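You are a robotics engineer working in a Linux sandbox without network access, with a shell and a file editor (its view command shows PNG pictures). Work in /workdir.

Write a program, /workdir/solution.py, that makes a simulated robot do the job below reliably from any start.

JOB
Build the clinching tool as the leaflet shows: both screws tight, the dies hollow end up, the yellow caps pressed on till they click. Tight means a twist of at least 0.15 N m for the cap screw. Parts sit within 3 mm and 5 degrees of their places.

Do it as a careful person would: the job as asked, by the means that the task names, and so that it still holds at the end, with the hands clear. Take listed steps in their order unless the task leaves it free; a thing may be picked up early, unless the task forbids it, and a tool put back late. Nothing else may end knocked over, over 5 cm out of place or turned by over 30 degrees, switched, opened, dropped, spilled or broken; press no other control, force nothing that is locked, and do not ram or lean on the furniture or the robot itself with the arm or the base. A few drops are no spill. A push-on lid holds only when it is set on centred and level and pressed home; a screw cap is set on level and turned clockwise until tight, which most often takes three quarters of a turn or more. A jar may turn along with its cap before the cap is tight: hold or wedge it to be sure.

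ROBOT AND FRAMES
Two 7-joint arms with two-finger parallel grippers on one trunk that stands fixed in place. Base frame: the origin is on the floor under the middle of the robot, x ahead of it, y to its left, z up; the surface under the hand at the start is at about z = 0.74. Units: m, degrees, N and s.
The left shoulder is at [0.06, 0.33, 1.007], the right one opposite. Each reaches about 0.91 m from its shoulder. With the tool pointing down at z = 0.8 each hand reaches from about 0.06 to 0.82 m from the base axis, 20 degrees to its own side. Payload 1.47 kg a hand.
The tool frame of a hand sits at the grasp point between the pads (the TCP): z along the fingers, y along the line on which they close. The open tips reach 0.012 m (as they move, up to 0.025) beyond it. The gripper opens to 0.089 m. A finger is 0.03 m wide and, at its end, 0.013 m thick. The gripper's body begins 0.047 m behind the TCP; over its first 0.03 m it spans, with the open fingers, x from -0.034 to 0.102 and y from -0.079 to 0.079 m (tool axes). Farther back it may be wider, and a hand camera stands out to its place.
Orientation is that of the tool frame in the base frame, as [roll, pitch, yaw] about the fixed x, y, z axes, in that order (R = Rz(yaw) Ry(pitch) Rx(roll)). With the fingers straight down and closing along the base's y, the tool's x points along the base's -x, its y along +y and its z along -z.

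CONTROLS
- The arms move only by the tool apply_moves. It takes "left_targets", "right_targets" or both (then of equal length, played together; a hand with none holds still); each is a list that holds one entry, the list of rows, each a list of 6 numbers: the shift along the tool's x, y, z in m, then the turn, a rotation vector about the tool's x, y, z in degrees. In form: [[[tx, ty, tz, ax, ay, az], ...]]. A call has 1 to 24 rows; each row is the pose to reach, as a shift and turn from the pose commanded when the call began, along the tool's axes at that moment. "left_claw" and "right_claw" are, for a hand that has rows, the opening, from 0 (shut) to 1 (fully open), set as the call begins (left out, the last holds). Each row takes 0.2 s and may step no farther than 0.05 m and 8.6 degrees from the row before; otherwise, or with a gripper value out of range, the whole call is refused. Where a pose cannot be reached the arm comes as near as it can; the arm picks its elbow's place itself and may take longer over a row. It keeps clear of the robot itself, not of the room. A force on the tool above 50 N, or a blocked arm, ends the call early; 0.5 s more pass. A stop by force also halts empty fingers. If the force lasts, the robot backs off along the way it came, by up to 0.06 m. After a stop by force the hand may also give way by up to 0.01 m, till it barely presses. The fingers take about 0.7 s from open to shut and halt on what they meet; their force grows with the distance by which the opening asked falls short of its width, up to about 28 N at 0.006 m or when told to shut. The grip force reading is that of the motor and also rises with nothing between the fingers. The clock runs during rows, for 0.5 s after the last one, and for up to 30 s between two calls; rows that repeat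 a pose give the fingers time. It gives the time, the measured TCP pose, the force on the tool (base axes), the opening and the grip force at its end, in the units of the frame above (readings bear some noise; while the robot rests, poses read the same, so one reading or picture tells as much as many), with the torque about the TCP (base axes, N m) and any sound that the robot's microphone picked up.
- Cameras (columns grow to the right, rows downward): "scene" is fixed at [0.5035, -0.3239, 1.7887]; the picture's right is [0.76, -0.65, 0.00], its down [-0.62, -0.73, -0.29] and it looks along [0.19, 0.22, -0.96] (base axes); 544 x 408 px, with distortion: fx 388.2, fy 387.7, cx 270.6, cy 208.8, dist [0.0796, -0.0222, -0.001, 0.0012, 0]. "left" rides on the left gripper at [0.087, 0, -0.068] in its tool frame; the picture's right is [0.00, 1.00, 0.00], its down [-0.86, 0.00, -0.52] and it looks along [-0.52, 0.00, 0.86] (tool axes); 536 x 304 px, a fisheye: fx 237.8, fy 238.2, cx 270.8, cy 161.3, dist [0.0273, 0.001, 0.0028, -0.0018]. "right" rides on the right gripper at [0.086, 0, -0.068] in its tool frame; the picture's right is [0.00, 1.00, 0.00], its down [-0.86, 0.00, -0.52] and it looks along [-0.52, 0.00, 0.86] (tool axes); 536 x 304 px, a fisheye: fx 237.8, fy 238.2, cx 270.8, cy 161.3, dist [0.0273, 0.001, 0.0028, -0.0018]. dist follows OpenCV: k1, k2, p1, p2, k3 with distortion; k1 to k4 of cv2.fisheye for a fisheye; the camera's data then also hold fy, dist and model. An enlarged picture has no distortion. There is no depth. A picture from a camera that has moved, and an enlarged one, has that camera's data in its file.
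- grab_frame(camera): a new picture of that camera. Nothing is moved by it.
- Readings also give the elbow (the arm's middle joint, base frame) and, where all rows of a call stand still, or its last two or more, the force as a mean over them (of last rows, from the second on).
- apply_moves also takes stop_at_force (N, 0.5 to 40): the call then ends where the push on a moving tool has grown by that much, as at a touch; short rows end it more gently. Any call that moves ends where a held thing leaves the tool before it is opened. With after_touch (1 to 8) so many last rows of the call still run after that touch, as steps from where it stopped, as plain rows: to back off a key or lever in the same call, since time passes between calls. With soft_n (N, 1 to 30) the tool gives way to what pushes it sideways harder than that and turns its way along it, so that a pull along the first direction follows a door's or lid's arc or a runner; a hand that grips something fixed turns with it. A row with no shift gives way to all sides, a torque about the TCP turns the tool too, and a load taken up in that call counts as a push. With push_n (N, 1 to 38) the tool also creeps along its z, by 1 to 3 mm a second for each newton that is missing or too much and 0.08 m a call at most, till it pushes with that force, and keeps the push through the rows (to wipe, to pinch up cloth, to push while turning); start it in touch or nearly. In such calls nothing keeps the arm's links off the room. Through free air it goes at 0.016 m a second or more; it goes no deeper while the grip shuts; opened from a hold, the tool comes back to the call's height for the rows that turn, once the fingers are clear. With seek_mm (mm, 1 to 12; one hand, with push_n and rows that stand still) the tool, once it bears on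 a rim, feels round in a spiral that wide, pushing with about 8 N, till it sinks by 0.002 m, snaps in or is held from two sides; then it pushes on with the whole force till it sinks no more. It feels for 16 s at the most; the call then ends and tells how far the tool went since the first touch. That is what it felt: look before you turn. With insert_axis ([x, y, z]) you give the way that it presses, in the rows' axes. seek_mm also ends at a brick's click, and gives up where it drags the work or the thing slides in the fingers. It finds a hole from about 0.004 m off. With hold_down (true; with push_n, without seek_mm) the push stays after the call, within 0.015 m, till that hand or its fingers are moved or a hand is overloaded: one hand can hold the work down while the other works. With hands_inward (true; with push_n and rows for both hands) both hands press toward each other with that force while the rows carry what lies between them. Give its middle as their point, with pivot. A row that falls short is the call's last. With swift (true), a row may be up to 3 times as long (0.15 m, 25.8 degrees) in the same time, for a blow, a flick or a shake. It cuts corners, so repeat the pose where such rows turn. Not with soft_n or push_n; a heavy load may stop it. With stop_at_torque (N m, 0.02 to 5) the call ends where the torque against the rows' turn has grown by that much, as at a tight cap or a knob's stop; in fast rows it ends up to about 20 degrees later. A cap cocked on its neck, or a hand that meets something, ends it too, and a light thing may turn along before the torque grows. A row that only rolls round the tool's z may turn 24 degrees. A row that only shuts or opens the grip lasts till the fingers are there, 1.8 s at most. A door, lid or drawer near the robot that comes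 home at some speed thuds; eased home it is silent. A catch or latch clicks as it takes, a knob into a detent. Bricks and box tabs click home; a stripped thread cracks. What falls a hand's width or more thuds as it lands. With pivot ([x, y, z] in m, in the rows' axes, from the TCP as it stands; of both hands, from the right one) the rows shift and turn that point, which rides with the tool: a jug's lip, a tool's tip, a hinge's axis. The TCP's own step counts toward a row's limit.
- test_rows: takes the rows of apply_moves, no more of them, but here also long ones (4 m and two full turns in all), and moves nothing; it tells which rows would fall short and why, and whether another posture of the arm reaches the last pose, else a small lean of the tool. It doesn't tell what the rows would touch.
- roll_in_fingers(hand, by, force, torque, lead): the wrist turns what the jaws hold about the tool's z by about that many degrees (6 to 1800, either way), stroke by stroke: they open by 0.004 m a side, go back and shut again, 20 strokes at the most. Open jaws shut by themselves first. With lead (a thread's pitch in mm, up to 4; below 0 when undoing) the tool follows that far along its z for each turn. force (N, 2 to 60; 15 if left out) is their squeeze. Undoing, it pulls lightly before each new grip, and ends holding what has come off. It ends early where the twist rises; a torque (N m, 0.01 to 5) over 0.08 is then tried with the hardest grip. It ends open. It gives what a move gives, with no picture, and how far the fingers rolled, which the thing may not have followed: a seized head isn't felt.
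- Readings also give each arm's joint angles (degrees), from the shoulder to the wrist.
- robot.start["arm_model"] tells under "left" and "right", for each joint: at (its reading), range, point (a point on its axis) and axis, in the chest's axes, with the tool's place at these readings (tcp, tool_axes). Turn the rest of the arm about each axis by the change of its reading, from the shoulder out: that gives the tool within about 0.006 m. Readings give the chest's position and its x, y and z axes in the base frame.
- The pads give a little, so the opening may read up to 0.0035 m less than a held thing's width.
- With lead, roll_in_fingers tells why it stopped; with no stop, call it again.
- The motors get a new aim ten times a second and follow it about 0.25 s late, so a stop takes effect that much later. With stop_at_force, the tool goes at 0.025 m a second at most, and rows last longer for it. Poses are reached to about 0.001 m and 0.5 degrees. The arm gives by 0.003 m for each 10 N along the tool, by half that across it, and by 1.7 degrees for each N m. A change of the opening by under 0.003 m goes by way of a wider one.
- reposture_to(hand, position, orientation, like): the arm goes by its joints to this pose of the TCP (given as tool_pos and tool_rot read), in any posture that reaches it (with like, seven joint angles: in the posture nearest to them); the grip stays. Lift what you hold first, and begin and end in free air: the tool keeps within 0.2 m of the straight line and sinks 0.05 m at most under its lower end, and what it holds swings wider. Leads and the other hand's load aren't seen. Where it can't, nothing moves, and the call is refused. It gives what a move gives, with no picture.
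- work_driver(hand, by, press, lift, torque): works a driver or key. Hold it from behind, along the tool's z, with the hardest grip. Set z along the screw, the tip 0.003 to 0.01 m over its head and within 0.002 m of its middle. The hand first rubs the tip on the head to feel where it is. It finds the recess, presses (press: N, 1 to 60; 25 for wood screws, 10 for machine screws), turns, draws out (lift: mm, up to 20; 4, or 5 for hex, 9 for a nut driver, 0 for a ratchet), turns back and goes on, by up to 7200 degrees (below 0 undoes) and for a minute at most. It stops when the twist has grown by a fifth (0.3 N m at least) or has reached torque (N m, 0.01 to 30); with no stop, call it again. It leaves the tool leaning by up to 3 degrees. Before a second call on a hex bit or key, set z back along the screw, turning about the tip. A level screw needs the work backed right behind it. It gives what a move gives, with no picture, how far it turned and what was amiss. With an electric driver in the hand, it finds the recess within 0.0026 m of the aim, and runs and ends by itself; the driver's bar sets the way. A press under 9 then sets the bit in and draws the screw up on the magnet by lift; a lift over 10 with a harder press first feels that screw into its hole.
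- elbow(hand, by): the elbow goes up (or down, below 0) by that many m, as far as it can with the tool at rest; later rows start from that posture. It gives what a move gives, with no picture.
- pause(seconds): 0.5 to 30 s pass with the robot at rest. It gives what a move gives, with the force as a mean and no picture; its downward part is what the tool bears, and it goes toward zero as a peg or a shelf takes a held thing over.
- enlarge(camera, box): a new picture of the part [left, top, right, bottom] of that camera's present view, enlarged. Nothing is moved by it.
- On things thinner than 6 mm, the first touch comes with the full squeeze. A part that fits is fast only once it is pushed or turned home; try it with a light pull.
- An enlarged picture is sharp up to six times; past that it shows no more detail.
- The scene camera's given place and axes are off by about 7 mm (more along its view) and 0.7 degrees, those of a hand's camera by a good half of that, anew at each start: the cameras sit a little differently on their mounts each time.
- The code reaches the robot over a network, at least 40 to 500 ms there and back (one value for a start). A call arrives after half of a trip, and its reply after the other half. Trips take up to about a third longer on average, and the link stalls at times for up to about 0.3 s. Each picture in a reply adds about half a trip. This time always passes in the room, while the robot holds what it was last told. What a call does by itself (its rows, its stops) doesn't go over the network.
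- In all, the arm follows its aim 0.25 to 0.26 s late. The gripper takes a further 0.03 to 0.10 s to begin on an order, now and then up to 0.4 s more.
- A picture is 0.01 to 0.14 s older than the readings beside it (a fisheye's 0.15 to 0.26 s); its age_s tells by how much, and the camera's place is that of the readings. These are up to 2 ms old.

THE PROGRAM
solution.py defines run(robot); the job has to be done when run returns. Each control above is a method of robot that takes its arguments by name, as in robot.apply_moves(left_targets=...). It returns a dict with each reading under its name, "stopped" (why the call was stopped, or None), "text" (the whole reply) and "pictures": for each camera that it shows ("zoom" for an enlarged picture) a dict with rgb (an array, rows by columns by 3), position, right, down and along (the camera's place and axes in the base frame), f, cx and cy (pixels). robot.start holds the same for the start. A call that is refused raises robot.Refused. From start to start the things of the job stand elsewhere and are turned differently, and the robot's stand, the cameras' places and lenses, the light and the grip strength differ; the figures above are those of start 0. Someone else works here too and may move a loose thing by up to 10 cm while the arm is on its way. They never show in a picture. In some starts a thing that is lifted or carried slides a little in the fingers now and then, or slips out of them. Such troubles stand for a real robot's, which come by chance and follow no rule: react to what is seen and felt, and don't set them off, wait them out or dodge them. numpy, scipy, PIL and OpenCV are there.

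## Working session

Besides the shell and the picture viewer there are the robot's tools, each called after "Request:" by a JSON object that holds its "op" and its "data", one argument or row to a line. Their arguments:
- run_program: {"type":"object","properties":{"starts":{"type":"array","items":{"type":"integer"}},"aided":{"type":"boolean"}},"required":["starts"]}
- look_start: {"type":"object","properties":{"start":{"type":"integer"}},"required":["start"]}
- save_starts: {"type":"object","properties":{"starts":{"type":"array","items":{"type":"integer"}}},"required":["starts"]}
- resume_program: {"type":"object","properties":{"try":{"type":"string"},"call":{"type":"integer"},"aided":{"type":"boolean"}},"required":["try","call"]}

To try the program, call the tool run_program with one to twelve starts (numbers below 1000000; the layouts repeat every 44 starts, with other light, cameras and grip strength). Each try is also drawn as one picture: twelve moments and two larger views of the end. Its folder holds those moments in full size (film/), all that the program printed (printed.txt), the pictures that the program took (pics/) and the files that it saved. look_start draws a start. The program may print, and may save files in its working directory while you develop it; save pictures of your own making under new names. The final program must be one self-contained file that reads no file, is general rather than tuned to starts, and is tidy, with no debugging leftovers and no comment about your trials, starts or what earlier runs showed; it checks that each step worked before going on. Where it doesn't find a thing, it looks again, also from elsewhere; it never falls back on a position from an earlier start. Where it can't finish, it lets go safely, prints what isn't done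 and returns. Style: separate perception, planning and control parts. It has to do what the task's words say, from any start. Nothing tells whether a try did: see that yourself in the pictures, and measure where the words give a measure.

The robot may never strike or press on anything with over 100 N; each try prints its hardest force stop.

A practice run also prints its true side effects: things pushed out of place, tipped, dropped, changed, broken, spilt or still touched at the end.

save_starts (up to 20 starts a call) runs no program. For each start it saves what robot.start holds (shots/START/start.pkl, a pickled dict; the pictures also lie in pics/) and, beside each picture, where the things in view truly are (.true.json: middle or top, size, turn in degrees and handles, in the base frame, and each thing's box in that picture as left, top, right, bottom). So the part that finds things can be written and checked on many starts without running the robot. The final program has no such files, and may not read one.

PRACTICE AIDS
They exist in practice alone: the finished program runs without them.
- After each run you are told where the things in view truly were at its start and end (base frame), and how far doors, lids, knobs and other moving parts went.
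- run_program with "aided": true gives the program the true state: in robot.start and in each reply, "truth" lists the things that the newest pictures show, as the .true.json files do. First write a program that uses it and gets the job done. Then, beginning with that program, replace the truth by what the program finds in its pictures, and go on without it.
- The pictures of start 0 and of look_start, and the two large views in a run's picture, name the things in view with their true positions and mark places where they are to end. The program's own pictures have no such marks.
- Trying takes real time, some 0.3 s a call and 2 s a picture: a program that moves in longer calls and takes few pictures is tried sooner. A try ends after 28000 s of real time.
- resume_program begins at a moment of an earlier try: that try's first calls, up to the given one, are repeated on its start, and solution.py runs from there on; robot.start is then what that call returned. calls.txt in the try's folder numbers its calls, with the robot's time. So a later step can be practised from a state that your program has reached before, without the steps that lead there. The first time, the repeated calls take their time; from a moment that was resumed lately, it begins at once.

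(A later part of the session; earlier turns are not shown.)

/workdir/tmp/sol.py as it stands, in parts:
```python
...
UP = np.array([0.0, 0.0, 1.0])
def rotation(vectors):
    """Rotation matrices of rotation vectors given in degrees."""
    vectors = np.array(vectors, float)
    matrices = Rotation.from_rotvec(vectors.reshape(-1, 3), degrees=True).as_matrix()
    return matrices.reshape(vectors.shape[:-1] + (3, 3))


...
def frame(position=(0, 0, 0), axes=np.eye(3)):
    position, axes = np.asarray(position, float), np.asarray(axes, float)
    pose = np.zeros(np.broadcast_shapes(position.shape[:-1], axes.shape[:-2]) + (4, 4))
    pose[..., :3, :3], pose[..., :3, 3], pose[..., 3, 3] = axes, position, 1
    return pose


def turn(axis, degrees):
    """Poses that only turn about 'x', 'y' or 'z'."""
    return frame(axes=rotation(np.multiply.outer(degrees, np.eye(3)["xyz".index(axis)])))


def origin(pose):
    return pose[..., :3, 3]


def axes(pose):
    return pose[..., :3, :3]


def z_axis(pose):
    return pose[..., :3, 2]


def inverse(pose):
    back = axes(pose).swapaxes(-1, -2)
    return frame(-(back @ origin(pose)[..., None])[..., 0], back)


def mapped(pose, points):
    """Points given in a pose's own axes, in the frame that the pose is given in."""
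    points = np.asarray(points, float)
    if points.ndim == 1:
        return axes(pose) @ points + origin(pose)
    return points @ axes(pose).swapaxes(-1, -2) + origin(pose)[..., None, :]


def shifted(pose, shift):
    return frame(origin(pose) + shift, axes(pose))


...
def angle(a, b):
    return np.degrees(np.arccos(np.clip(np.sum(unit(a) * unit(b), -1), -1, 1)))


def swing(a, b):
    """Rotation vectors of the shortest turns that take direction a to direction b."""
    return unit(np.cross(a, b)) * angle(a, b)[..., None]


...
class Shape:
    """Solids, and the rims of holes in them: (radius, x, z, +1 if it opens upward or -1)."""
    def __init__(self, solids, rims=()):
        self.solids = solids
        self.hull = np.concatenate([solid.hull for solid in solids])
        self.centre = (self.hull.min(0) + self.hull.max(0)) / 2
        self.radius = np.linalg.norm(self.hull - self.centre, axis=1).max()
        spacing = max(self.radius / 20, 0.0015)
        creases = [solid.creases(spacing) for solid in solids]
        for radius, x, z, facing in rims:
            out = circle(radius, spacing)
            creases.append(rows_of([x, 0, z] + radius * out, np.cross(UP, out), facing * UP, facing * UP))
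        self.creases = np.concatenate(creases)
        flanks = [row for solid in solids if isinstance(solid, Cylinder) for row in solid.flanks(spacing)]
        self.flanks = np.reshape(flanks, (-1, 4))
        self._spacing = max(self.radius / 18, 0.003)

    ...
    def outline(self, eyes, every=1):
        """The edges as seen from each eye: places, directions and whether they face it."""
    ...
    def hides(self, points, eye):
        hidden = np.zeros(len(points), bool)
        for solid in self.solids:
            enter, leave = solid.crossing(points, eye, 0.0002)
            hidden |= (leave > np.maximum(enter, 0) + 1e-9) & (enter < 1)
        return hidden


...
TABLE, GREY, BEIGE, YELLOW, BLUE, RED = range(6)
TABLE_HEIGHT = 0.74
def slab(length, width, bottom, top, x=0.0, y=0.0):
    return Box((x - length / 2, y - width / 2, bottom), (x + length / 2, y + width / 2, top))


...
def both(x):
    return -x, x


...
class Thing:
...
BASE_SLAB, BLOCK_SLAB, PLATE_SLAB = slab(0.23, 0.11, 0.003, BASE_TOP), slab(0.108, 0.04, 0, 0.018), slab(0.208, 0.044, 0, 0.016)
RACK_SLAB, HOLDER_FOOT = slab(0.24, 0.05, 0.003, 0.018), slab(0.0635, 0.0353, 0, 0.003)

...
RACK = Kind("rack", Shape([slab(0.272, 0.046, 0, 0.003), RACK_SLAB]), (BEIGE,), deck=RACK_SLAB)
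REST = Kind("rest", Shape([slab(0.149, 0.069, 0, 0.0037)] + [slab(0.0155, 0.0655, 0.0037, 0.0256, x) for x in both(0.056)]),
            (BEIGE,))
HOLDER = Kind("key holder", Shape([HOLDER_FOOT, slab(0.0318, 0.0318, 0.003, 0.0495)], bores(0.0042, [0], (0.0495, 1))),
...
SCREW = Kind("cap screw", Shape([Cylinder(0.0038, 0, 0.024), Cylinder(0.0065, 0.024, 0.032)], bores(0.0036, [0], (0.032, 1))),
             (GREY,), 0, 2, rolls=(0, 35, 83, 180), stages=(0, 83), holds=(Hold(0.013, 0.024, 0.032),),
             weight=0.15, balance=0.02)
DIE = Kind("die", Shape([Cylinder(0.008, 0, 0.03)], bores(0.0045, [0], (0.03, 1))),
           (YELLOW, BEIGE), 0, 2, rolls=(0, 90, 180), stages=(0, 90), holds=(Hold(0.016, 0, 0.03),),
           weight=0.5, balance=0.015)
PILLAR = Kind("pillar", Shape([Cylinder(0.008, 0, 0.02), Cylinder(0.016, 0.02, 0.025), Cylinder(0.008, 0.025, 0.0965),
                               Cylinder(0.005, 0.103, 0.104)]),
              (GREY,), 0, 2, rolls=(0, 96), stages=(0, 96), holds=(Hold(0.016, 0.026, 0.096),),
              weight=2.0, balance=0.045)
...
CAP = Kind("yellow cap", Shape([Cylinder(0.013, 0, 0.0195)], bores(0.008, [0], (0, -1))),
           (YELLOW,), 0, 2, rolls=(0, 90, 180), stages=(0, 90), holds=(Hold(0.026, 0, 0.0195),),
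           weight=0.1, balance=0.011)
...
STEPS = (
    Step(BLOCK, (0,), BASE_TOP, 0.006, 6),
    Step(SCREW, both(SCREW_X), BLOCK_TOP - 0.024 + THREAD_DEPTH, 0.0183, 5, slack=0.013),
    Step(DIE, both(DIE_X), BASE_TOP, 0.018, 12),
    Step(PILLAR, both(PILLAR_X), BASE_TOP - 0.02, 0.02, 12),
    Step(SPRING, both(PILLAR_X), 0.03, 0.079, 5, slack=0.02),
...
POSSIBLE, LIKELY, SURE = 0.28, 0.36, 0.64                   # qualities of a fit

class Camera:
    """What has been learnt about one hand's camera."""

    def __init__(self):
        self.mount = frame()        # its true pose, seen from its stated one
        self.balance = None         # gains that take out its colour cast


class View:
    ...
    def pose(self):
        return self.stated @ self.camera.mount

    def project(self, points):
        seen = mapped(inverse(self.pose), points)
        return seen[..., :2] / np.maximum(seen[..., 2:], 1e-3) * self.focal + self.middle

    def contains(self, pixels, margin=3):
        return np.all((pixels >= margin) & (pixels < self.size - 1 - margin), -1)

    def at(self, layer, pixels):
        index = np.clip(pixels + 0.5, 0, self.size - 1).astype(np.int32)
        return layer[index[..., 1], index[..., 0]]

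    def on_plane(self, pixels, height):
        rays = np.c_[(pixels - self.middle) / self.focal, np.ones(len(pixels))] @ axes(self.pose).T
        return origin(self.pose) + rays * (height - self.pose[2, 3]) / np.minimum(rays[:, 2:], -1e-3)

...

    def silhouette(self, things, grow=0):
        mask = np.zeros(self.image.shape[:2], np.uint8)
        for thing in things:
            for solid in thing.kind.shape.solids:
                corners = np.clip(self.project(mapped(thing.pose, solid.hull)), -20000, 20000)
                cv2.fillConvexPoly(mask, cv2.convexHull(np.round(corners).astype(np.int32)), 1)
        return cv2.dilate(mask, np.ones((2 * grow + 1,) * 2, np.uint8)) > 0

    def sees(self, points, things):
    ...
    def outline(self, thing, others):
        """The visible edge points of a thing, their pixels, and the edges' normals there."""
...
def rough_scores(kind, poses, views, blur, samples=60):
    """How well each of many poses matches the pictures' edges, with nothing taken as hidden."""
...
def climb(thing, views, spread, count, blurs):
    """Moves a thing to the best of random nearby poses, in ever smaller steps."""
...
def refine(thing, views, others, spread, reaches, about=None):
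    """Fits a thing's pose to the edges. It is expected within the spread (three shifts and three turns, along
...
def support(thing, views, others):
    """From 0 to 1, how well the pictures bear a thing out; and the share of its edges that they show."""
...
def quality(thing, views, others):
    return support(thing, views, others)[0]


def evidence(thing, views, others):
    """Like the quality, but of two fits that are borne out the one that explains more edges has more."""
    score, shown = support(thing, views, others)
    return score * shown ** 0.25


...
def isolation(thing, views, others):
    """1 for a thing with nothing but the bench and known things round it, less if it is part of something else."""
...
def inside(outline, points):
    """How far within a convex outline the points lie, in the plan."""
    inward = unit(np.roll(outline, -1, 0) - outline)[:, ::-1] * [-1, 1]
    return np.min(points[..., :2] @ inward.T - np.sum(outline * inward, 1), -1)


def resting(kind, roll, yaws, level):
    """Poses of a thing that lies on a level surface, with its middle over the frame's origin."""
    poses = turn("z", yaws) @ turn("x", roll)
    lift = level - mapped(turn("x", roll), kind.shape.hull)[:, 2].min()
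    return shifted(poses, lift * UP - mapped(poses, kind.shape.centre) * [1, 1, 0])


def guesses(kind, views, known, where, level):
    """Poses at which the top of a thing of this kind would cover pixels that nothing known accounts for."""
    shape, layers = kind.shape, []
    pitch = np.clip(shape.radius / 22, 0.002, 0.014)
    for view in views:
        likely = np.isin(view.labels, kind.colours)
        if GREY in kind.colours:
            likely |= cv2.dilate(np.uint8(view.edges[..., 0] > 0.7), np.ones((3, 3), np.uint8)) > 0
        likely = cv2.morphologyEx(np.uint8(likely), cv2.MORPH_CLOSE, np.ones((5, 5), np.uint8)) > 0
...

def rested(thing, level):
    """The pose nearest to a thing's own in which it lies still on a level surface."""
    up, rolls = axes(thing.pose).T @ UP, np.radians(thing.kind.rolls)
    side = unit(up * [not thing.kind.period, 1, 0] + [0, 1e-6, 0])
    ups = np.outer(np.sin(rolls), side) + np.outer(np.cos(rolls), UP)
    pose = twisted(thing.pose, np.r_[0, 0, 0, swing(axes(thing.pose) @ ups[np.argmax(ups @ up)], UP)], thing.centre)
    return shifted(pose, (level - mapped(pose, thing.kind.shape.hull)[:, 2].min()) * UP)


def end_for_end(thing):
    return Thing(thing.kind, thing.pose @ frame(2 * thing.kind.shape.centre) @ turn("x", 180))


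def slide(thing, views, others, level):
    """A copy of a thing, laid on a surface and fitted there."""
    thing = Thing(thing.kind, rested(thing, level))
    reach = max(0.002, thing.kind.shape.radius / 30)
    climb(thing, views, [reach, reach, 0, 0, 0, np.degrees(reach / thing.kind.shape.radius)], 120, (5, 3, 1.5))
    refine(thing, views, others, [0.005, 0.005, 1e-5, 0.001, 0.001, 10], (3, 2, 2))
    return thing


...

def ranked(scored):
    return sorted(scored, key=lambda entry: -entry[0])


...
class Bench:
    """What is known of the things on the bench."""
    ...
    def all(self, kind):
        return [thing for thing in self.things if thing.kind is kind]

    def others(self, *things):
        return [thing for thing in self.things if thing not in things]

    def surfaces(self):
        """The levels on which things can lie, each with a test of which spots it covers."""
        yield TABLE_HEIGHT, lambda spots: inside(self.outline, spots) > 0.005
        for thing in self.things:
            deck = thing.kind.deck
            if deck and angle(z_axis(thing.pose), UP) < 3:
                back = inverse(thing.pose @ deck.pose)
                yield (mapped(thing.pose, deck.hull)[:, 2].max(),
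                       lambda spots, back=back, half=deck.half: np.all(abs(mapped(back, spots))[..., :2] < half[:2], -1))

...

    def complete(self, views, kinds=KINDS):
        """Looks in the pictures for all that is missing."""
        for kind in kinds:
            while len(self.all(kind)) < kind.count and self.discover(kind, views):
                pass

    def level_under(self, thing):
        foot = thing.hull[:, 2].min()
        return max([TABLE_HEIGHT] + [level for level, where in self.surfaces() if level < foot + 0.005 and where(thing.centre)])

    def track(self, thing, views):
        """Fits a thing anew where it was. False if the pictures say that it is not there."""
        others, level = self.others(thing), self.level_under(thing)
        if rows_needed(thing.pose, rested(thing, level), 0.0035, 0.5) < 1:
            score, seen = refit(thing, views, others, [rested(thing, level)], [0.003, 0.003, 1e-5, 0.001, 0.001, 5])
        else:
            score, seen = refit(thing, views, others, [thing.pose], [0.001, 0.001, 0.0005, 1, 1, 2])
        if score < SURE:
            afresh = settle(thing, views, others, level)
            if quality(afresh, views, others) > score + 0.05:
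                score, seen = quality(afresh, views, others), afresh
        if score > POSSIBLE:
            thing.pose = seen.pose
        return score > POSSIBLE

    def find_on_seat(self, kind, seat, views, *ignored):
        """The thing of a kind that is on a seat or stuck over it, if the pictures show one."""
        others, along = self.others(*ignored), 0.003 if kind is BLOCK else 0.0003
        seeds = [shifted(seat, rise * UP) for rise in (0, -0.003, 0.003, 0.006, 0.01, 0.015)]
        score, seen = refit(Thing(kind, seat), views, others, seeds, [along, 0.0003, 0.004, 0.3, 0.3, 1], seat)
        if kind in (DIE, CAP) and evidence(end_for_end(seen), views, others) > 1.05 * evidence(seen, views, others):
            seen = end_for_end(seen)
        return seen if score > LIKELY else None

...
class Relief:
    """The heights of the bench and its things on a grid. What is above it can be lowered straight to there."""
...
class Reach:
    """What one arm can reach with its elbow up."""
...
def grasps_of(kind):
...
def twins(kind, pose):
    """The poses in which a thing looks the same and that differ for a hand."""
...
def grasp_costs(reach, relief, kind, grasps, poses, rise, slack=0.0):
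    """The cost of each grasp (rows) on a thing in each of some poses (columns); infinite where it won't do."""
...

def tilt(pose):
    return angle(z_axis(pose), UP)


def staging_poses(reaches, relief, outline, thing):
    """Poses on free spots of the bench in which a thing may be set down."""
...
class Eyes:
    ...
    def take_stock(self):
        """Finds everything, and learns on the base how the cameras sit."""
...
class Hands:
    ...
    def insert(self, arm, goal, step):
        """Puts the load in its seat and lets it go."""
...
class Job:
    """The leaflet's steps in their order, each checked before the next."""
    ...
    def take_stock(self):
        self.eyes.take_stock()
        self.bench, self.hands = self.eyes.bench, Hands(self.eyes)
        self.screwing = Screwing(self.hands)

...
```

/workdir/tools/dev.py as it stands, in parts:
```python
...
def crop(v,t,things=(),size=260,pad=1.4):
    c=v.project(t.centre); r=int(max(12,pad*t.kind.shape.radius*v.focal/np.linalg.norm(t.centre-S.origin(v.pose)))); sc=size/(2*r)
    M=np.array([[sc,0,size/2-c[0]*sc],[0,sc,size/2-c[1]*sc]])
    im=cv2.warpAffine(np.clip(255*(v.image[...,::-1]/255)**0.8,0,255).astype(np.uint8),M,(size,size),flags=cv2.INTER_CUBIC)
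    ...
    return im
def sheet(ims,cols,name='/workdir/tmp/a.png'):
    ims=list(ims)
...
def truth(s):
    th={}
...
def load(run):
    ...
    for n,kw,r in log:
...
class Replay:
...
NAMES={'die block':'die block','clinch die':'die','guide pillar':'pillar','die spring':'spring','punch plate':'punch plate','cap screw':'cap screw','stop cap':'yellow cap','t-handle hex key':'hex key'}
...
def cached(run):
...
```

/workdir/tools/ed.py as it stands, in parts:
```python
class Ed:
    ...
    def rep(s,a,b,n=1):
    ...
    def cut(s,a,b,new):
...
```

View /workdir/tmp/a.png

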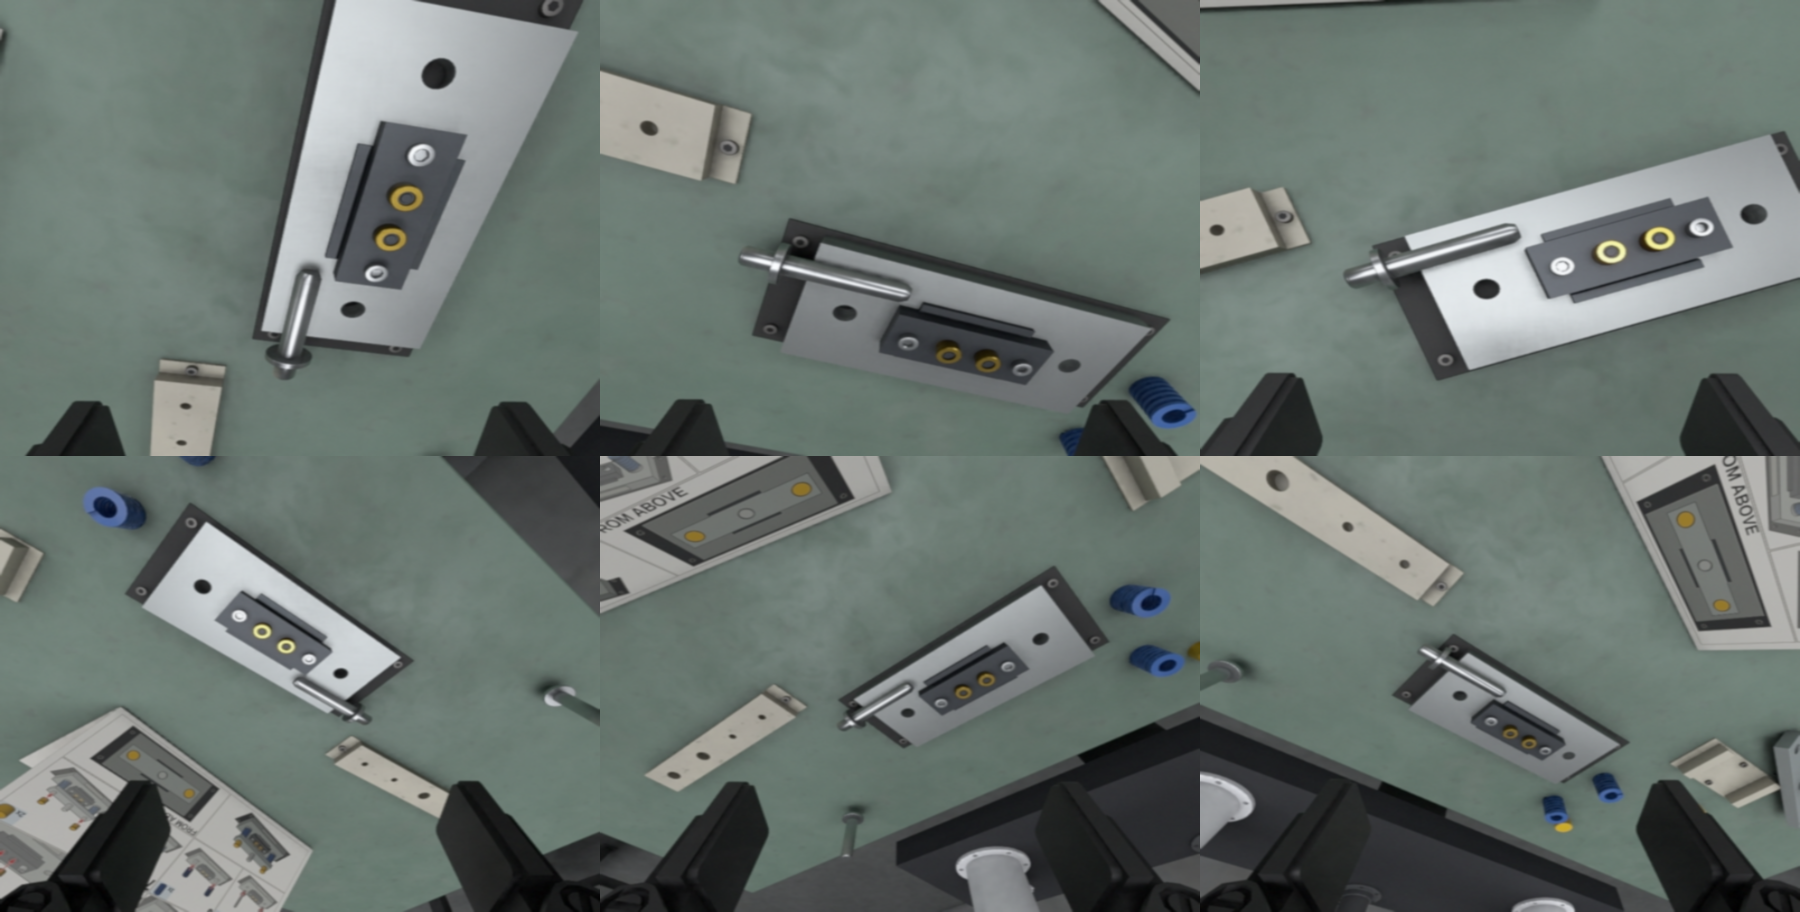

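```bash
cd /workdir; head -12 runs/020_start10/trace.txt; cat tmp/t2.py; cat tmp/t4.py; cat tools/ed.py; nproc; free -g | head -2; ls runs
```

```text
   8    14 discover leaflet [0.7696 0.0381 0.8728] T0 q0.64 [6.5s]
   8    14 discover base [0.4743 0.1019 0.7555] T0 q0.83 [4.5s]
  77   116 track leaflet True q0.92 d(-8.8 -2.1 -0.0)mm (0.0 0.0 0.3)deg 
  77   116 take_stock 18 things [106.5s]
  77   116 plan_move die block L c3.3 seat w40 b7 lean10/10 spin-10/-56 
  83   155 track die block True q0.92 d(-0.4 0.1 0.0)mm (0.0 0.0 -0.0)deg 
  91   169 fit_in_hand q0.94 d(-0.1 -0.0 -0.4)mm (0.1 0.0 0.1)deg 
  96   176 lower short 0.7 calls 3 F[ 0.8  0.4 -5.4]  
 100   181 find_on_seat die block q0.91 d(0.1 0.5 -0.2)mm (0.1 0.0 0.1)deg 
 100   181 plan_move cap screw L c2.0 seat w13 b7 lean0/0 spin15/3 
 104   187 track cap screw True q0.72 d(0.1 0.2 -0.0)mm (-0.0 0.0 0.0)deg 
 113   200 fit_in_hand q0.75 d(-0.7 -0.1 -1.0)mm (0.2 -1.3 0.0)deg 
exec(open('/workdir/tools/dev.py').read())
for run in sys.argv[1:]:
    s=int(run.split('start')[1]); V,b,base=cached(run); vs=V[2:22]
    t=time.time(); b.track(b.all(S.LEAFLET)[0],V[:2]); tm=[]
    for k in S.KINDS:
        t0=time.time(); b.complete(vs,[k]); tm.append(round(time.time()-t0,1))
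    qs={id(t):S.quality(t,vs,b.others(t)) or 0 for t in b.things}
    print(run,len(b.things),'t',tm,[(t.kind.name,round(float(qs[id(t)]),2)) for t in b.things if not t.kind.holds])
    print('   ',compare(b.things,truth(s),qs))
exec(open('/workdir/tools/dev.py').read())
import os
K={k.name:k for k in (*S.KINDS,S.BASE,S.LEAFLET)}
def desc(m,R):
    if not np.isfinite(m.cost): return 'INF'
    pl=m.goal@m.grasp.tools
    return '%s c%.1f %s w%.0f b%.0f lean%.0f/%.0f spin%.0f/%.0f'%('LR'[m.arm],m.cost,'seat' if m.seated else 'stage%s T%.0f'%(S.origin(m.goal)[:2].round(2),S.tilt(m.goal)),m.grasp.widths*1000,m.grasp.bearings*1000,S.angle(S.z_axis(m.pick),-S.UP),S.angle(S.z_axis(pl),-S.UP),R[m.arm].wrist(m.pick)[1],R[m.arm].wrist(pl)[1])
for run in sys.argv[1:]:
    f=f'tmp/things_{run}.pkl'
    if not os.path.exists(f):
        V,b,base=cached(run); b.complete(V[2:22]); pickle.dump([(t.kind.name,t.pose) for t in b.things],open(f,'wb'))
    b=S.Bench(pickle.load(open(f'tmp/cal_{run}.pkl','rb'))[2]); b.things=[S.Thing(K[n],p) for n,p in pickle.load(open(f,'rb'))]; base=b.all(S.BASE)[0]
    R=[S.Reach(np.array([0.06,s*0.33,1.007])) for s in(1,-1)]
    print(run)
    for t in b.things:
        cloud=S.mapped(S.inverse(base.pose)@t.pose,t.kind.shape.cloud)
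        if t.loose and (np.all(abs(cloud[:,:2])<S.BASE_SLAB.half[:2]-0.003,1)&(cloud[:,2]>0.022)).any():
            t0=time.time(); m=S.plan_move(R,b,t); print('  clear',t.kind.name,desc(m,R),'%.1fs'%(time.time()-t0)); t.pose=m.goal
    for st in S.STEPS:
        for x in st.xs:
            seat=base.pose@S.frame((x,0,st.height)); t=min([t for t in b.all(st.kind) if t.loose],key=lambda t:np.linalg.norm(t.centre-S.origin(seat)))
            out=''
            for k in range(4):
                t0=time.time(); m=S.plan_move(R,b,t,seat,st.slack); out+=desc(m,R)+' %.1fs; '%(time.time()-t0)
                if not np.isfinite(m.cost): break
                t.pose=m.goal
                if m.seated: break
            print('  ',st.kind.name[-6:],out); t.pose=seat; t.fitted=True
        if st.kind is S.SCREW:
            t0=time.time(); m=S.plan_key(R,b,b.all(S.KEY)[0],[S.mapped(t.pose,0.032*S.UP) for t in b.all(S.SCREW)]); print('   key',desc(m,R),'%.1fs'%(time.time()-t0))
class Ed:
    def __init__(s,name):
        import glob; s.p=glob.glob(f'/workdir/src/{name}*')[0]; s.s=open(s.p).read()
    def rep(s,a,b,n=1):
        assert s.s.count(a)>=1 and (n==0 or s.s.count(a)==n),(s.s.count(a),a); s.s=s.s.replace(a,b); s.save(); return s
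    def cut(s,a,b,new):
        i=s.s.index(a); j=len(s.s) if b is None else s.s.index(b,i+1); s.s=s.s[:i]+new+s.s[j:]; s.save(); return s
    def save(s): open(s.p,'w').write(s.s)
2
               total        used        free      shared  buff/cache   available
Mem:               3           0           3           0           0           3
002_start0
003_start1
003_start14
004_start14
005_start14
006_start14
007_start14
008_start14
009_start14
010_start14
011_start14
012_start14
013_start14
014_start14
015_start0
015_start1
015_start12
015_start13
015_start17
015_start19
015_start2
015_start3
015_start5
015_start6
015_start7
015_start9
016_start0
016_start1
016_start13
016_start7
017_start6
017_start7
018_start7
019_start7
020_start10
020_start15
020_start6
020_start7
```

```bash
cd /workdir; cat > tmp/q.py <<'E'
exec(open('/workdir/tools/dev.py').read())
R=Replay('020_start10')
job=S.Job(R)
job.take_stock()
for t in job.bench.things: print(t.kind.name,t.centre,'T%.0f'%S.tilt(t.pose),t.doubtful)
pickle.dump([(t.kind.name,t.pose) for t in job.bench.things],open('tmp/b10.pkl','wb'))
E
time python3 tmp/q.py
```

```text
leaflet [0.7608 0.036  0.8728] T0 False
base [0.4701 0.0998 0.7555] T0 False
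rack [0.5703 0.4099 0.749 ] T0 False
rest [ 0.5702 -0.1902  0.7528] T0 False
key holder [ 0.44   -0.2801  0.7648] T0 False
hex key [ 0.4399 -0.2822  0.8093] T0 False
punch plate [0.6112 0.1296 0.77  ] T0 False
die block [0.3819 0.2997 0.749 ] T0 False
spring [ 0.2936 -0.0989  0.762 ] T0 False
spring [ 0.4641 -0.1283  0.762 ] T0 False
pillar [0.3573 0.3691 0.792 ] T0 False
pillar [0.3505 0.4494 0.792 ] T0 False
yellow cap [0.3259 0.1146 0.7498] T0 False
yellow cap [0.3064 0.0016 0.7498] T180 False
die [0.5204 0.5719 0.755 ] T0 False
die [0.4806 0.4074 0.755 ] T0 False
cap screw [0.5354 0.2075 0.756 ] T0 False
cap screw [0.396 0.433 0.756] T0 False
real	1m23.248s
user	1m24.225s
sys	0m4.816s
```

```bash
cd /workdir; cat > tmp/q.py <<'E'
exec(open('/workdir/tools/dev.py').read())
from collections import Counter
for s in range(20):
    print(s,' '.join('%s:%d'%(t['name'].split()[-1][:4],t['tilt']) for t in truth(s) if t['name'] in NAMES and t['tilt']>1))
K={k.name:k for k in (*S.KINDS,S.BASE,S.LEAFLET)}
b=S.Bench(pickle.load(open('tmp/cal_016_start0.pkl','rb'))[2]); b.things=[S.Thing(K[n],p) for n,p in pickle.load(open('tmp/b10.pkl','rb'))]
base=b.all(S.BASE)[0]; R=[S.Reach(np.array([0.06,s*0.33,1.007])) for s in(1,-1)]
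t=b.all(S.CAP)[1]; st=S.STEPS[-1]
g=S.grasps_of(S.CAP); rel=S.Relief(b.others(t))
def show(pose):
    c=np.stack([S.grasp_costs(r,rel,S.CAP,g,S.twins(S.CAP,pose),0.06) for r in R]).min((0,2))
    pit=np.round(np.degrees(np.arctan2(-g.tools[:,0,2],-g.tools[:,2,2])))
    print(sorted(Counter(pit[np.isfinite(c)]).items()))
show(t.pose)
for p in list(S.staging_poses(R,rel,b.outline,t))[:5]: print(S.origin(p),S.tilt(p)); show(p)
E
time python3 tmp/q.py
```

```text
0 
1 plat:12 scre:33
2 
3 
4 plat:12
5 
6 
7 plat:41
8 
9 plat:36 scre:82
10 
11 plat:22
12 plat:26
13 plat:36 scre:81 scre:82
14 plat:111
15 
16 
17 plat:111
18 plat:111
19 plat:36
[(np.float64(-170.0), 37), (np.float64(-160.0), 29), (np.float64(-150.0), 22), (np.float64(-140.0), 13), (np.float64(130.0), 15), (np.float64(140.0), 17), (np.float64(150.0), 22), (np.float64(160.0), 29), (np.float64(170.0), 37), (np.float64(180.0), 45)]
[ 0.65 -0.38  0.74] 0.00011459665254114654
[(np.float64(-50.0), 15), (np.float64(-40.0), 17), (np.float64(-30.0), 22), (np.float64(-20.0), 29), (np.float64(-10.0), 37), (np.float64(-0.0), 45), (np.float64(10.0), 37), (np.float64(20.0), 29), (np.float64(30.0), 22), (np.float64(40.0), 13)]
[ 0.65   -0.3702  0.753 ] 89.99999999999999
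[(np.float64(-140.0), 25), (np.float64(-130.0), 25), (np.float64(-120.0), 30), (np.float64(-110.0), 45), (np.float64(-100.0), 60), (np.float64(-90.0), 75), (np.float64(-80.0), 60), (np.float64(-70.0), 45), (np.float64(-60.0), 30), (np.float64(-50.0), 15), (np.float64(40.0), 25), (np.float64(50.0), 25), (np.float64(60.0), 30), (np.float64(70.0), 45), (np.float64(80.0), 60), (np.float64(90.0), 75), (np.float64(100.0), 60), (np.float64(110.0), 45), (np.float64(120.0), 30), (np.float64(130.0), 15)]
[ 0.6431 -0.3731  0.753 ] 89.99999999999999
[(np.float64(-130.0), 5), (np.float64(-120.0), 30), (np.float64(-110.0), 45), (np.float64(-100.0), 60), (np.float64(-90.0), 75), (np.float64(-80.0), 60), (np.float64(-70.0), 45), (np.float64(-60.0), 23), (np.float64(90.0), 42), (np.float64(100.0), 60), (np.float64(110.0), 45), (np.float64(120.0), 30), (np.float64(130.0), 3)]
[ 0.6403 -0.38    0.753 ] 89.99999999999999
[(np.float64(-130.0), 25), (np.float64(-120.0), 30), (np.float64(-110.0), 45), (np.float64(-100.0), 60), (np.float64(-90.0), 75), (np.float64(-80.0), 60), (np.float64(-70.0), 44)]
[ 0.6431 -0.3869  0.753 ] 89.99999999999999
[(np.float64(-140.0), 25), (np.float64(-130.0), 25), (np.float64(-120.0), 30), (np.float64(-110.0), 45), (np.float64(-100.0), 60), (np.float64(-90.0), 75), (np.float64(-80.0), 60), (np.float64(-70.0), 45), (np.float64(-60.0), 30), (np.float64(60.0), 30), (np.float64(70.0), 45), (np.float64(80.0), 60), (np.float64(90.0), 75), (np.float64(100.0), 60), (np.float64(110.0), 45), (np.float64(120.0), 30), (np.float64(130.0), 15)]
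real	0m3.848s
user	0m3.040s
sys	0m0.992s
```

```bash
cd /workdir; cat > tmp/q.py <<'E'
exec(open('/workdir/tools/dev.py').read())
V,b,base=cached('020_start10'); K={k.name:k for k in (*S.KINDS,S.BASE,S.LEAFLET)}
b.things=[S.Thing(K[n],p) for n,p in pickle.load(open('tmp/b10.pkl','rb'))]
ims=[]
for t in b.all(S.CAP)+b.all(S.DIE):
    vs=[v for v in V[2:22] if v.contains(v.project(t.centre),-40)]; vs=vs[::len(vs)//7+1]
    o=b.others(t); lev=b.level_under(t)
    a=S.slide(t,vs,o,lev); f=S.slide(S.end_for_end(a),vs,o,lev)
    print(t.kind.name,len(vs),[(round(S.tilt(x.pose)),np.round(S.support(x,vs,o),2)) for x in(a,f)])
    vs=[v for v in vs if v.contains(v.project(t.centre),10)]
    ims+=([crop(v,a,o,200) for v in vs]+[np.zeros((200,200,3),np.uint8)]*6)[:6]
sheet(ims,6)
E
time python3 tmp/q.py
```

```text
yellow cap 7 [(0, array([0.85, 4.67])), (180, array([0.65, 6.11]))]
yellow cap 5 [(180, array([0.75, 1.16])), (0, array([0.86, 1.05]))]
die 6 [(0, array([0.87, 5.11])), (180, array([0.87, 4.24]))]
die 4 [(0, array([0.86, 3.77])), (180, array([0.84, 3.11]))]
real	0m17.081s
user	0m13.648s
sys	0m3.993s
```

View /workdir/tmp/a.png

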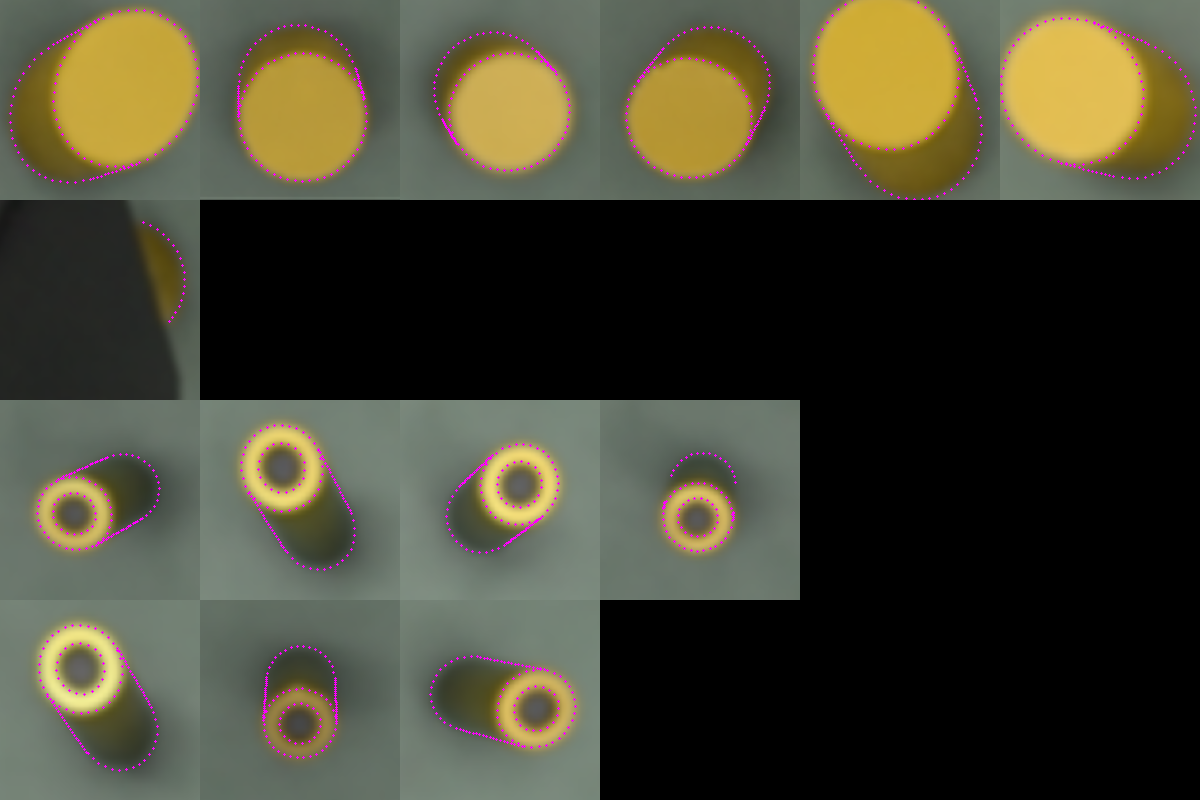

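```bash
cd /workdir; cp -r src tmp/src_020; cat > tmp/e.py <<'E'
import sys; sys.path.insert(0,'/workdir/tools')
from ed import Ed
c=Ed('c_')
c.rep('''    def silhouette(self, things, grow=0):
        mask = np.zeros(self.image.shape[:2], np.uint8)
        for thing in things:
            for solid in thing.kind.shape.solids:
                corners = np.clip(self.project(mapped(thing.pose, solid.hull)), -20000, 20000)
                cv2.fillConvexPoly(mask, cv2.convexHull(np.round(corners).astype(np.int32)), 1)
        return cv2.dilate(mask, np.ones((2 * grow + 1,) * 2, np.uint8)) > 0
''','''    def silhouette(self, things, grow=0, above=0.0):
        """The pixels covered by those solids of some things that reach above a height."""
        mask = np.zeros(self.image.shape[:2], np.uint8)
        for thing in things:
            for hull in (mapped(thing.pose, solid.hull) for solid in thing.kind.shape.solids):
                if hull[:, 2].max() > above:
                    corners = np.clip(self.project(hull), -20000, 20000)
                    cv2.fillConvexPoly(mask, cv2.convexHull(np.round(corners).astype(np.int32)), 1)
        return grown(mask, grow)

    def drawing(self, things, grow):
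        """The pixels near the visible edges of some things."""
        mask = np.zeros(self.image.shape[:2], np.uint8)
        for thing in things:
            points, pixels, normals = self.outline(thing, [])
            dash = 0.6 * thing.kind.shape.spacing * self.focal / np.linalg.norm(points - origin(self.pose), axis=1, keepdims=True)
            along = dash * normals[:, ::-1] * [-1, 1]
            cv2.polylines(mask, np.round(np.stack([pixels - along, pixels + along], 1)).astype(np.int32), False, 1)
        return grown(mask, grow)
''')
c.rep('''class Camera:''','''def grown(mask, by):
    return cv2.dilate(np.uint8(mask), np.ones((2 * by + 1,) * 2, np.uint8)) > 0


def closed(mask, by):
    return ~grown(~grown(mask, by), by)


class Camera:''')
c.cut('def guesses(','def rested(','''class Clues:
    """The pixels that may show one more thing of a kind. Those behind which it may hide say nothing."""

    def __init__(self, kind, views, known, level=np.inf):
        self.views, self.layers = views, []
        plain = [thing for thing in known if thing.kind.deck]
        for view in views:
            likely = np.isin(view.labels, kind.colours)
            edges = grown(view.edges[..., 0] > 0.7, 1)
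            if GREY in kind.colours:
                likely |= edges
            alike = [thing for thing in plain if thing.kind.colours[0] in kind.colours and view.contains(view.project(thing.centre), -300)]
            if alike:       # in front of what has its colour, only edges give it away
                width = int(kind.holds[0].width / 2 * view.focal / (view.pose[2, 3] - TABLE_HEIGHT)) if kind.holds else 2
                likely = np.where(view.silhouette(alike, 3), closed(edges & ~view.drawing(alike, 3), width), likely)
            hidden = view.silhouette(plain, 3, level + 0.005) | view.silhouette([view.fingers, *set(known) - set(plain)], 3)
            self.layers.append(np.where(hidden, np.nan, closed(likely, 2)).astype(np.float32))

    def agreement(self, spots, offsets):
        """For each spot and each set of offsets from it, the share of those points that the clues bear out."""
        votes, voters = np.zeros((2, len(spots), offsets.shape[-3]))
        for view, layer in zip(self.views, self.layers):
            within = view.contains(view.project(spots), -20)
            pixels = view.project(spots[within, None, None] + (offsets if offsets.ndim == 3 else offsets[within]))
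            vote = np.where(view.contains(pixels), view.at(layer, pixels), np.nan)
            votes[within] += np.nansum(vote, -1)
            voters[within] += np.isfinite(vote).sum(-1)
        return votes / (voters + 0.1 * offsets.shape[-2])

    def spots(self, height, pitch, where, least):
        """The points of a level grid on which most of the pictures agree."""
        spots = np.concatenate([view.on_plane(np.argwhere(layer == 1)[:, ::-1], height)
                                for view, layer in zip(self.views, self.layers)])
        cells = np.unique(np.round(spots[:, :2] / pitch) @ [1, 1j])
        spots = np.c_[cells.real * pitch, cells.imag * pitch, np.full(len(cells), height)]
        spots = spots[where(spots)]
        return spots[self.agreement(spots, np.zeros((1, 1, 3)))[:, 0] > least]


def guesses_at_rest(kind, clues, where, level):
    """Sets of poses at rest on a surface, at which the top of a thing of a kind would cover the clues."""
    shape = kind.shape
    pitch = np.clip(shape.radius / 22, 0.002, 0.014)
    for roll in kind.rolls:
        span = 360 if roll % 180 else kind.period or 1
        stances = resting(kind, roll, np.arange(0, span, np.degrees(2 * pitch / shape.radius)), level)
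        sky = axes(stances[0]).T @ UP
        tops = shape.skin[(shape.skin[:, 1] @ sky > 0.5) & ~shape.hides(shape.skin[:, 0], 1000 * sky), 0]
        tops = mapped(stances, tops[np.linspace(0, len(tops) - 1, 13).astype(int)])
        anchors = tops[:, np.argmin(np.linalg.norm(tops[0, :, :2], axis=1))]
        spots = clues.spots(anchors[0, 2], pitch, where, 0.6)
        spots = spots[::len(spots) * len(stances) // 150000 + 1]
        hull = mapped(stances[0], shape.hull)
        compass = mapped(turn("z", np.arange(0, 360, 45)), [1, 0, 0])
        beside = compass * (np.max(hull @ compass.T, 0)[:, None] + 0.012) + hull[:, 2].mean() * UP
        cover = clues.agreement(spots, tops - anchors[:, None]).ravel()
        margin = clues.agreement(spots, mapped(stances @ inverse(stances[0]), beside) - anchors[:, None]).ravel()
        best = np.argsort(0.5 * margin - cover)[:4000]
        spot, stance = np.divmod(best[cover[best] > 0.45], len(stances))
        if len(spot):
            yield shifted(stances[stance], spots[spot] - anchors[stance])


def guesses_anyhow(kind, clues, where):
    """Sets of poses of any slant and height at which a thing of a kind would fill the clues, bred from random ones."""
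    shape, chance = kind.shape, np.random.default_rng(0)
    pitch = np.clip(shape.radius / 10, 0.003, 0.008)
    spots = np.concatenate([clues.spots(TABLE_HEIGHT + rise, pitch, where, 0.7) for rise in np.arange(0.005, 0.125, pitch)])
    if not len(spots):
        return
    skin = shape.skin[chance.choice(len(shape.skin), 24, replace=False)]
    body, halo = skin[:, 0] - 0.002 * skin[:, 1], skin[:, 0] + 0.01 * skin[:, 1]
    poses = frame(chance.choice(spots, 15000), Rotation.random(15000, chance).as_matrix()) @ frame(-chance.choice(body, 15000))
    for spread in 1, 0.6, 0.35, 0.2:
        centres = mapped(poses, shape.centre)
        samples = np.stack([mapped(poses, body), mapped(poses, halo)], 1)
        merit = clues.agreement(centres, samples - centres[:, None, None]) @ [1, -0.5]
        merit -= 100 * np.maximum(TABLE_HEIGHT - samples[:, 0, :, 2].min(1), 0)
        best = np.argsort(-merit)[:2000]
        merit = merit[best] + rough_scores(kind, poses[best], clues.views, 5)
        parents = poses[best[peaks(merit, mapped(poses[best], shape.hull[[0, -1]]).reshape(-1, 6), spread * shape.radius / 4, 60)]]
        poses = np.repeat(parents, 100, 0)
        twists = chance.normal(size=(len(poses), 6)) * spread * np.repeat([0.002 + shape.radius / 12, 12], 3)
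        centres = mapped(poses, shape.centre)
        poses = shifted(frame(axes=rotation(twists[:, 3:]) @ axes(poses)) @ frame(-shape.centre), centres + twists[:, :3])
    yield poses


def peaks(scores, places, apart, count):
    """The indices of the best scores whose places are some way apart."""
    scores, chosen = scores.copy(), []
    while len(chosen) < count and scores.max() > -np.inf:
        chosen.append(np.argmax(scores))
        scores[np.linalg.norm(places - places[chosen[-1]], axis=1) < apart] = -np.inf
    return chosen


''')
c.cut('def slide(','def ranked(','''def faced(thing, views, others):
    """A round thing or the same end for end, if the pictures clearly show that more of its edges are there than not."""
    def net(thing):
        score, shown = support(thing, views, others)
        return (score - 0.45) * shown

    return end_for_end(thing) if thing.kind in (DIE, CAP) and net(end_for_end(thing)) > net(thing) + 0.04 else thing


def slide(thing, views, others, level):
    """A copy of a thing, laid on a surface and fitted there."""
    thing = Thing(thing.kind, rested(thing, level))
    reach = max(0.002, thing.kind.shape.radius / 30)
    climb(thing, views, [reach, reach, 0, 0, 0, np.degrees(reach / thing.kind.shape.radius)], 120, (5, 3, 1.5))
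    refine(thing, views, others, [0.005, 0.005, 1e-5, 0.001, 0.001, 10], (3, 2, 2))
    return faced(thing, views, others)


def loosen(thing, views, others):
    """A copy of a thing, fitted with its height and its slant left free."""
    thing, radius = Thing(thing.kind, thing.pose), thing.kind.shape.radius
    sway = min(10, np.degrees(0.012 / radius))
    climb(thing, views, [0.002, 0.002, 0.001 + radius / 20, sway, sway, 3], 400, (5, 5, 3, 3, 1.5))
    refine(thing, views, others, [0.005, 0.005, 0.003, sway, sway, 10], (3, 2, 2))
    return faced(thing, views, others)


def settle(thing, views, others, level):
    """The best fit near a rough pose: at rest on the surface, the other way round, or leaning on something."""
    merit = partial(evidence, views=views, others=others)
    best = slide(thing, views, others, level)
    if thing.kind in (SCREW, PILLAR):
        best = max(best, slide(end_for_end(best), views, others, level), key=merit)
    if thing.kind.holds and len(views) > 1:
        free = loosen(thing if merit(thing) > 0.8 * merit(best) else best, views, others)
        if merit(free) > 1.1 * merit(best):
            return free
    return best


def showing(views, thing):
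    near = [view for view in views if view.contains(view.project(thing.centre), -40)]
    return near[::len(near) // 7 + 1]


def rated(thing, views, known):
    """How credible a thing is that has just been found, and the thing."""
    near = showing(views, thing)
    if not thing.kind.holds:
        return quality(thing, near, known), thing
    return quality(thing, near, known) * isolation(thing, near, known) * (thing.hull[:, 2].min() > TABLE_HEIGHT - 0.004), thing


def shortlist(kind, guesses, views, count):
    """The things, some from each set of poses, that match the edges best."""
    rough = []
    for poses in guesses:
        scores = rough_scores(kind, poses, views, 3 if kind.shape.radius > 0.04 else 1.5)
        rough += [(scores[best], Thing(kind, poses[best]))
                  for best in peaks(scores, mapped(poses, kind.shape.centre), 0.25 * kind.shape.radius, count)]
    rough = ranked(rough)[:count + 2 * len(kind.rolls)]
    return [thing for score, thing in rough if score > max(0.05, 0.4 * rough[0][0])]


def search_at_rest(kind, views, known, where, level):
    """The most credible thing of a kind on a level surface, rated."""
    guesses = guesses_at_rest(kind, Clues(kind, views, known, level), where, level)
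    rough = ranked(rated(slide(thing, showing(views, thing), known, level), views, known)
                   for thing in shortlist(kind, guesses, views, 4))
    results = [(0.0, None)]
    for _, thing in rough[:4]:
        if results[-1][0] < SURE:
            results.append(rated(settle(thing, showing(views, thing), known, level), views, known))
    return ranked(results)[0]


def search_anyhow(kind, views, known, where):
    """The most credible thing of a kind that leans on others or is stuck in them, rated."""
    rough = shortlist(kind, guesses_anyhow(kind, Clues(kind, views, known), where), views, 6)
    if kind in (SCREW, PILLAR):
        rough += [end_for_end(thing) for thing in rough[:3]]
    return ranked([(0.0, None)] + [rated(loosen(thing, showing(views, thing), known), views, known) for thing in rough])[0]


''')
a=Ed('a_')
a.rep("        spacing = max(self.radius / 20, 0.0015)\n","        self.spacing = spacing = max(self.radius / 20, 0.0015)\n")
a.rep("self._spacing","self._coarse",0)
b=Ed('b_')
b.rep('''RACK_SLAB, HOLDER_FOOT = slab(0.24, 0.05, 0.003, 0.018), slab(0.0635, 0.0353, 0, 0.003)''','''RACK_SLAB, REST_FOOT, HOLDER_FOOT = slab(0.24, 0.05, 0.003, 0.018), slab(0.149, 0.069, 0, 0.0037), slab(0.0635, 0.0353, 0, 0.003)''')
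b.rep('''Shape([slab(0.149, 0.069, 0, 0.0037)] + [slab(0.0155, 0.0655, 0.0037, 0.0256, x) for x in both(0.056)]),
            (BEIGE,))''','''Shape([REST_FOOT] + [slab(0.0155, 0.0655, 0.0037, 0.0256, x) for x in both(0.056)]),
            (BEIGE,), deck=REST_FOOT)''')
d=Ed('d_')
d.cut('    def surfaces(','    def complete(','''    def covers(self, spots):
        return inside(self.outline, spots) > 0.005

    def surfaces(self):
        """The levels on which things can lie, each with a test of which spots it covers."""
        yield TABLE_HEIGHT, self.covers
        for thing in self.things:
            deck = thing.kind.deck
            if deck and tilt(thing.pose) < 3:
                back = inverse(thing.pose @ deck.pose)
                yield (mapped(thing.pose, deck.hull)[:, 2].max(),
                       lambda spots, back=back, half=deck.half: np.all(abs(mapped(back, spots))[..., :2] < half[:2], -1))

    def candidates(self, kind, views, hint):
        """Things of a kind that the pictures may show, rated; the plainer explanations first."""
        for level, where in self.surfaces():
            yield search_at_rest(kind, views, self.things, where, level)
            if not kind.holds:
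                return
        if hint:
            score, thing = rated(loosen(hint, views, self.things), views, self.things)
            yield 0.9 * score, thing
        score, thing = search_anyhow(kind, views, self.things, self.covers)
        yield 0.85 * score, thing

    def discover(self, kind, views, hint=None):
        """Looks in the pictures for one more thing of a kind, and notes it."""
        best, found = LIKELY, None
        for score, thing in self.candidates(kind, views, hint):
            if score > best:
                best, found = score, thing
            if best > SURE:
                break
        if found:
            found.doubtful = best < SURE or tilt(found.pose) > 60 or support(found, showing(views, found), self.things)[1] < 1.5
            self.things.append(found)
        return found

''')
d.rep('''        if kind in (DIE, CAP) and evidence(end_for_end(seen), views, others) > 1.05 * evidence(seen, views, others):
            seen = end_for_end(seen)
        return seen if score > LIKELY else None''','''        return faced(seen, views, others) if score > LIKELY else None''')
d.rep('''            thing.pose = seen.pose
        return score > POSSIBLE''','''            thing.pose = faced(seen, views, others).pose
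        return score > POSSIBLE''')
e=Ed('e_')
e.rep('''def tilt(pose):
    return angle(z_axis(pose), UP)


''','')
a.rep('''def swing(a, b):''','''def tilt(pose):
    return angle(z_axis(pose), UP)


def swing(a, b):''')
E
python3 tmp/e.py; cat > tmp/q.py <<'E'
exec(open('/workdir/tools/dev.py').read())
V,b,base=cached('020_start7')
for st in S.STEPS[:3]:
    for x in st.xs: b.things.append(S.Thing(st.kind,base.pose@S.frame((x,0,st.height-(0.0057 if st.kind is S.SCREW else 0))),True))
b.complete(V[2:22],[S.RACK,S.REST,S.HOLDER,S.SPRING,S.CAP,S.PLATE])
ims=[]
for vs in ([v for v in V if 331<v.call<341],[v for v in V if 341<v.call<354]):
    for lev in (np.inf,):
        c=S.Clues(S.PILLAR,vs,b.things,lev); ims+=[cv2.resize(cv2.cvtColor(np.uint8(np.nan_to_num(l,nan=.5)*255),cv2.COLOR_GRAY2BGR),(500,380)) for l in c.layers[:3]]
    t0=time.time()
    for q,t in b.candidates(S.PILLAR,vs,None):
        print('%.2f'%q,t and (t.centre,round(S.tilt(t.pose))),'%.1fs'%(time.time()-t0)); t0=time.time()
sheet(ims,3)
E
time python3 tmp/q.py
```

```text
0.29 (array([0.2481, 0.3004, 0.753 ]), 96) 2.9s
0.61 (array([0.5033, 0.2039, 0.7725]), 90) 4.8s
0.00 None 0.1s
0.09 (array([0.5364, 0.3635, 0.771 ]), 96) 0.5s
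0.00 None 0.1s
0.00 None 0.1s
0.54 (array([0.5034, 0.2038, 0.7726]), 90) 4.5s
0.61 (array([0.3419, 0.3922, 0.792 ]), 0) 5.1s
0.38 (array([0.502 , 0.1774, 0.7773]), 64) 5.4s
0.00 None 0.2s
0.15 (array([0.5394, 0.4503, 0.771 ]), 96) 3.9s
0.21 (array([ 0.6129, -0.2017,  0.7567]), 96) 2.6s
0.10 (array([ 0.4447, -0.2695,  0.795 ]), 0) 0.5s
0.30 (array([0.7204, 0.5815, 0.8446]), 119) 3.1s
real	1m24.012s
user	1m25.117s
sys	0m4.066s
```

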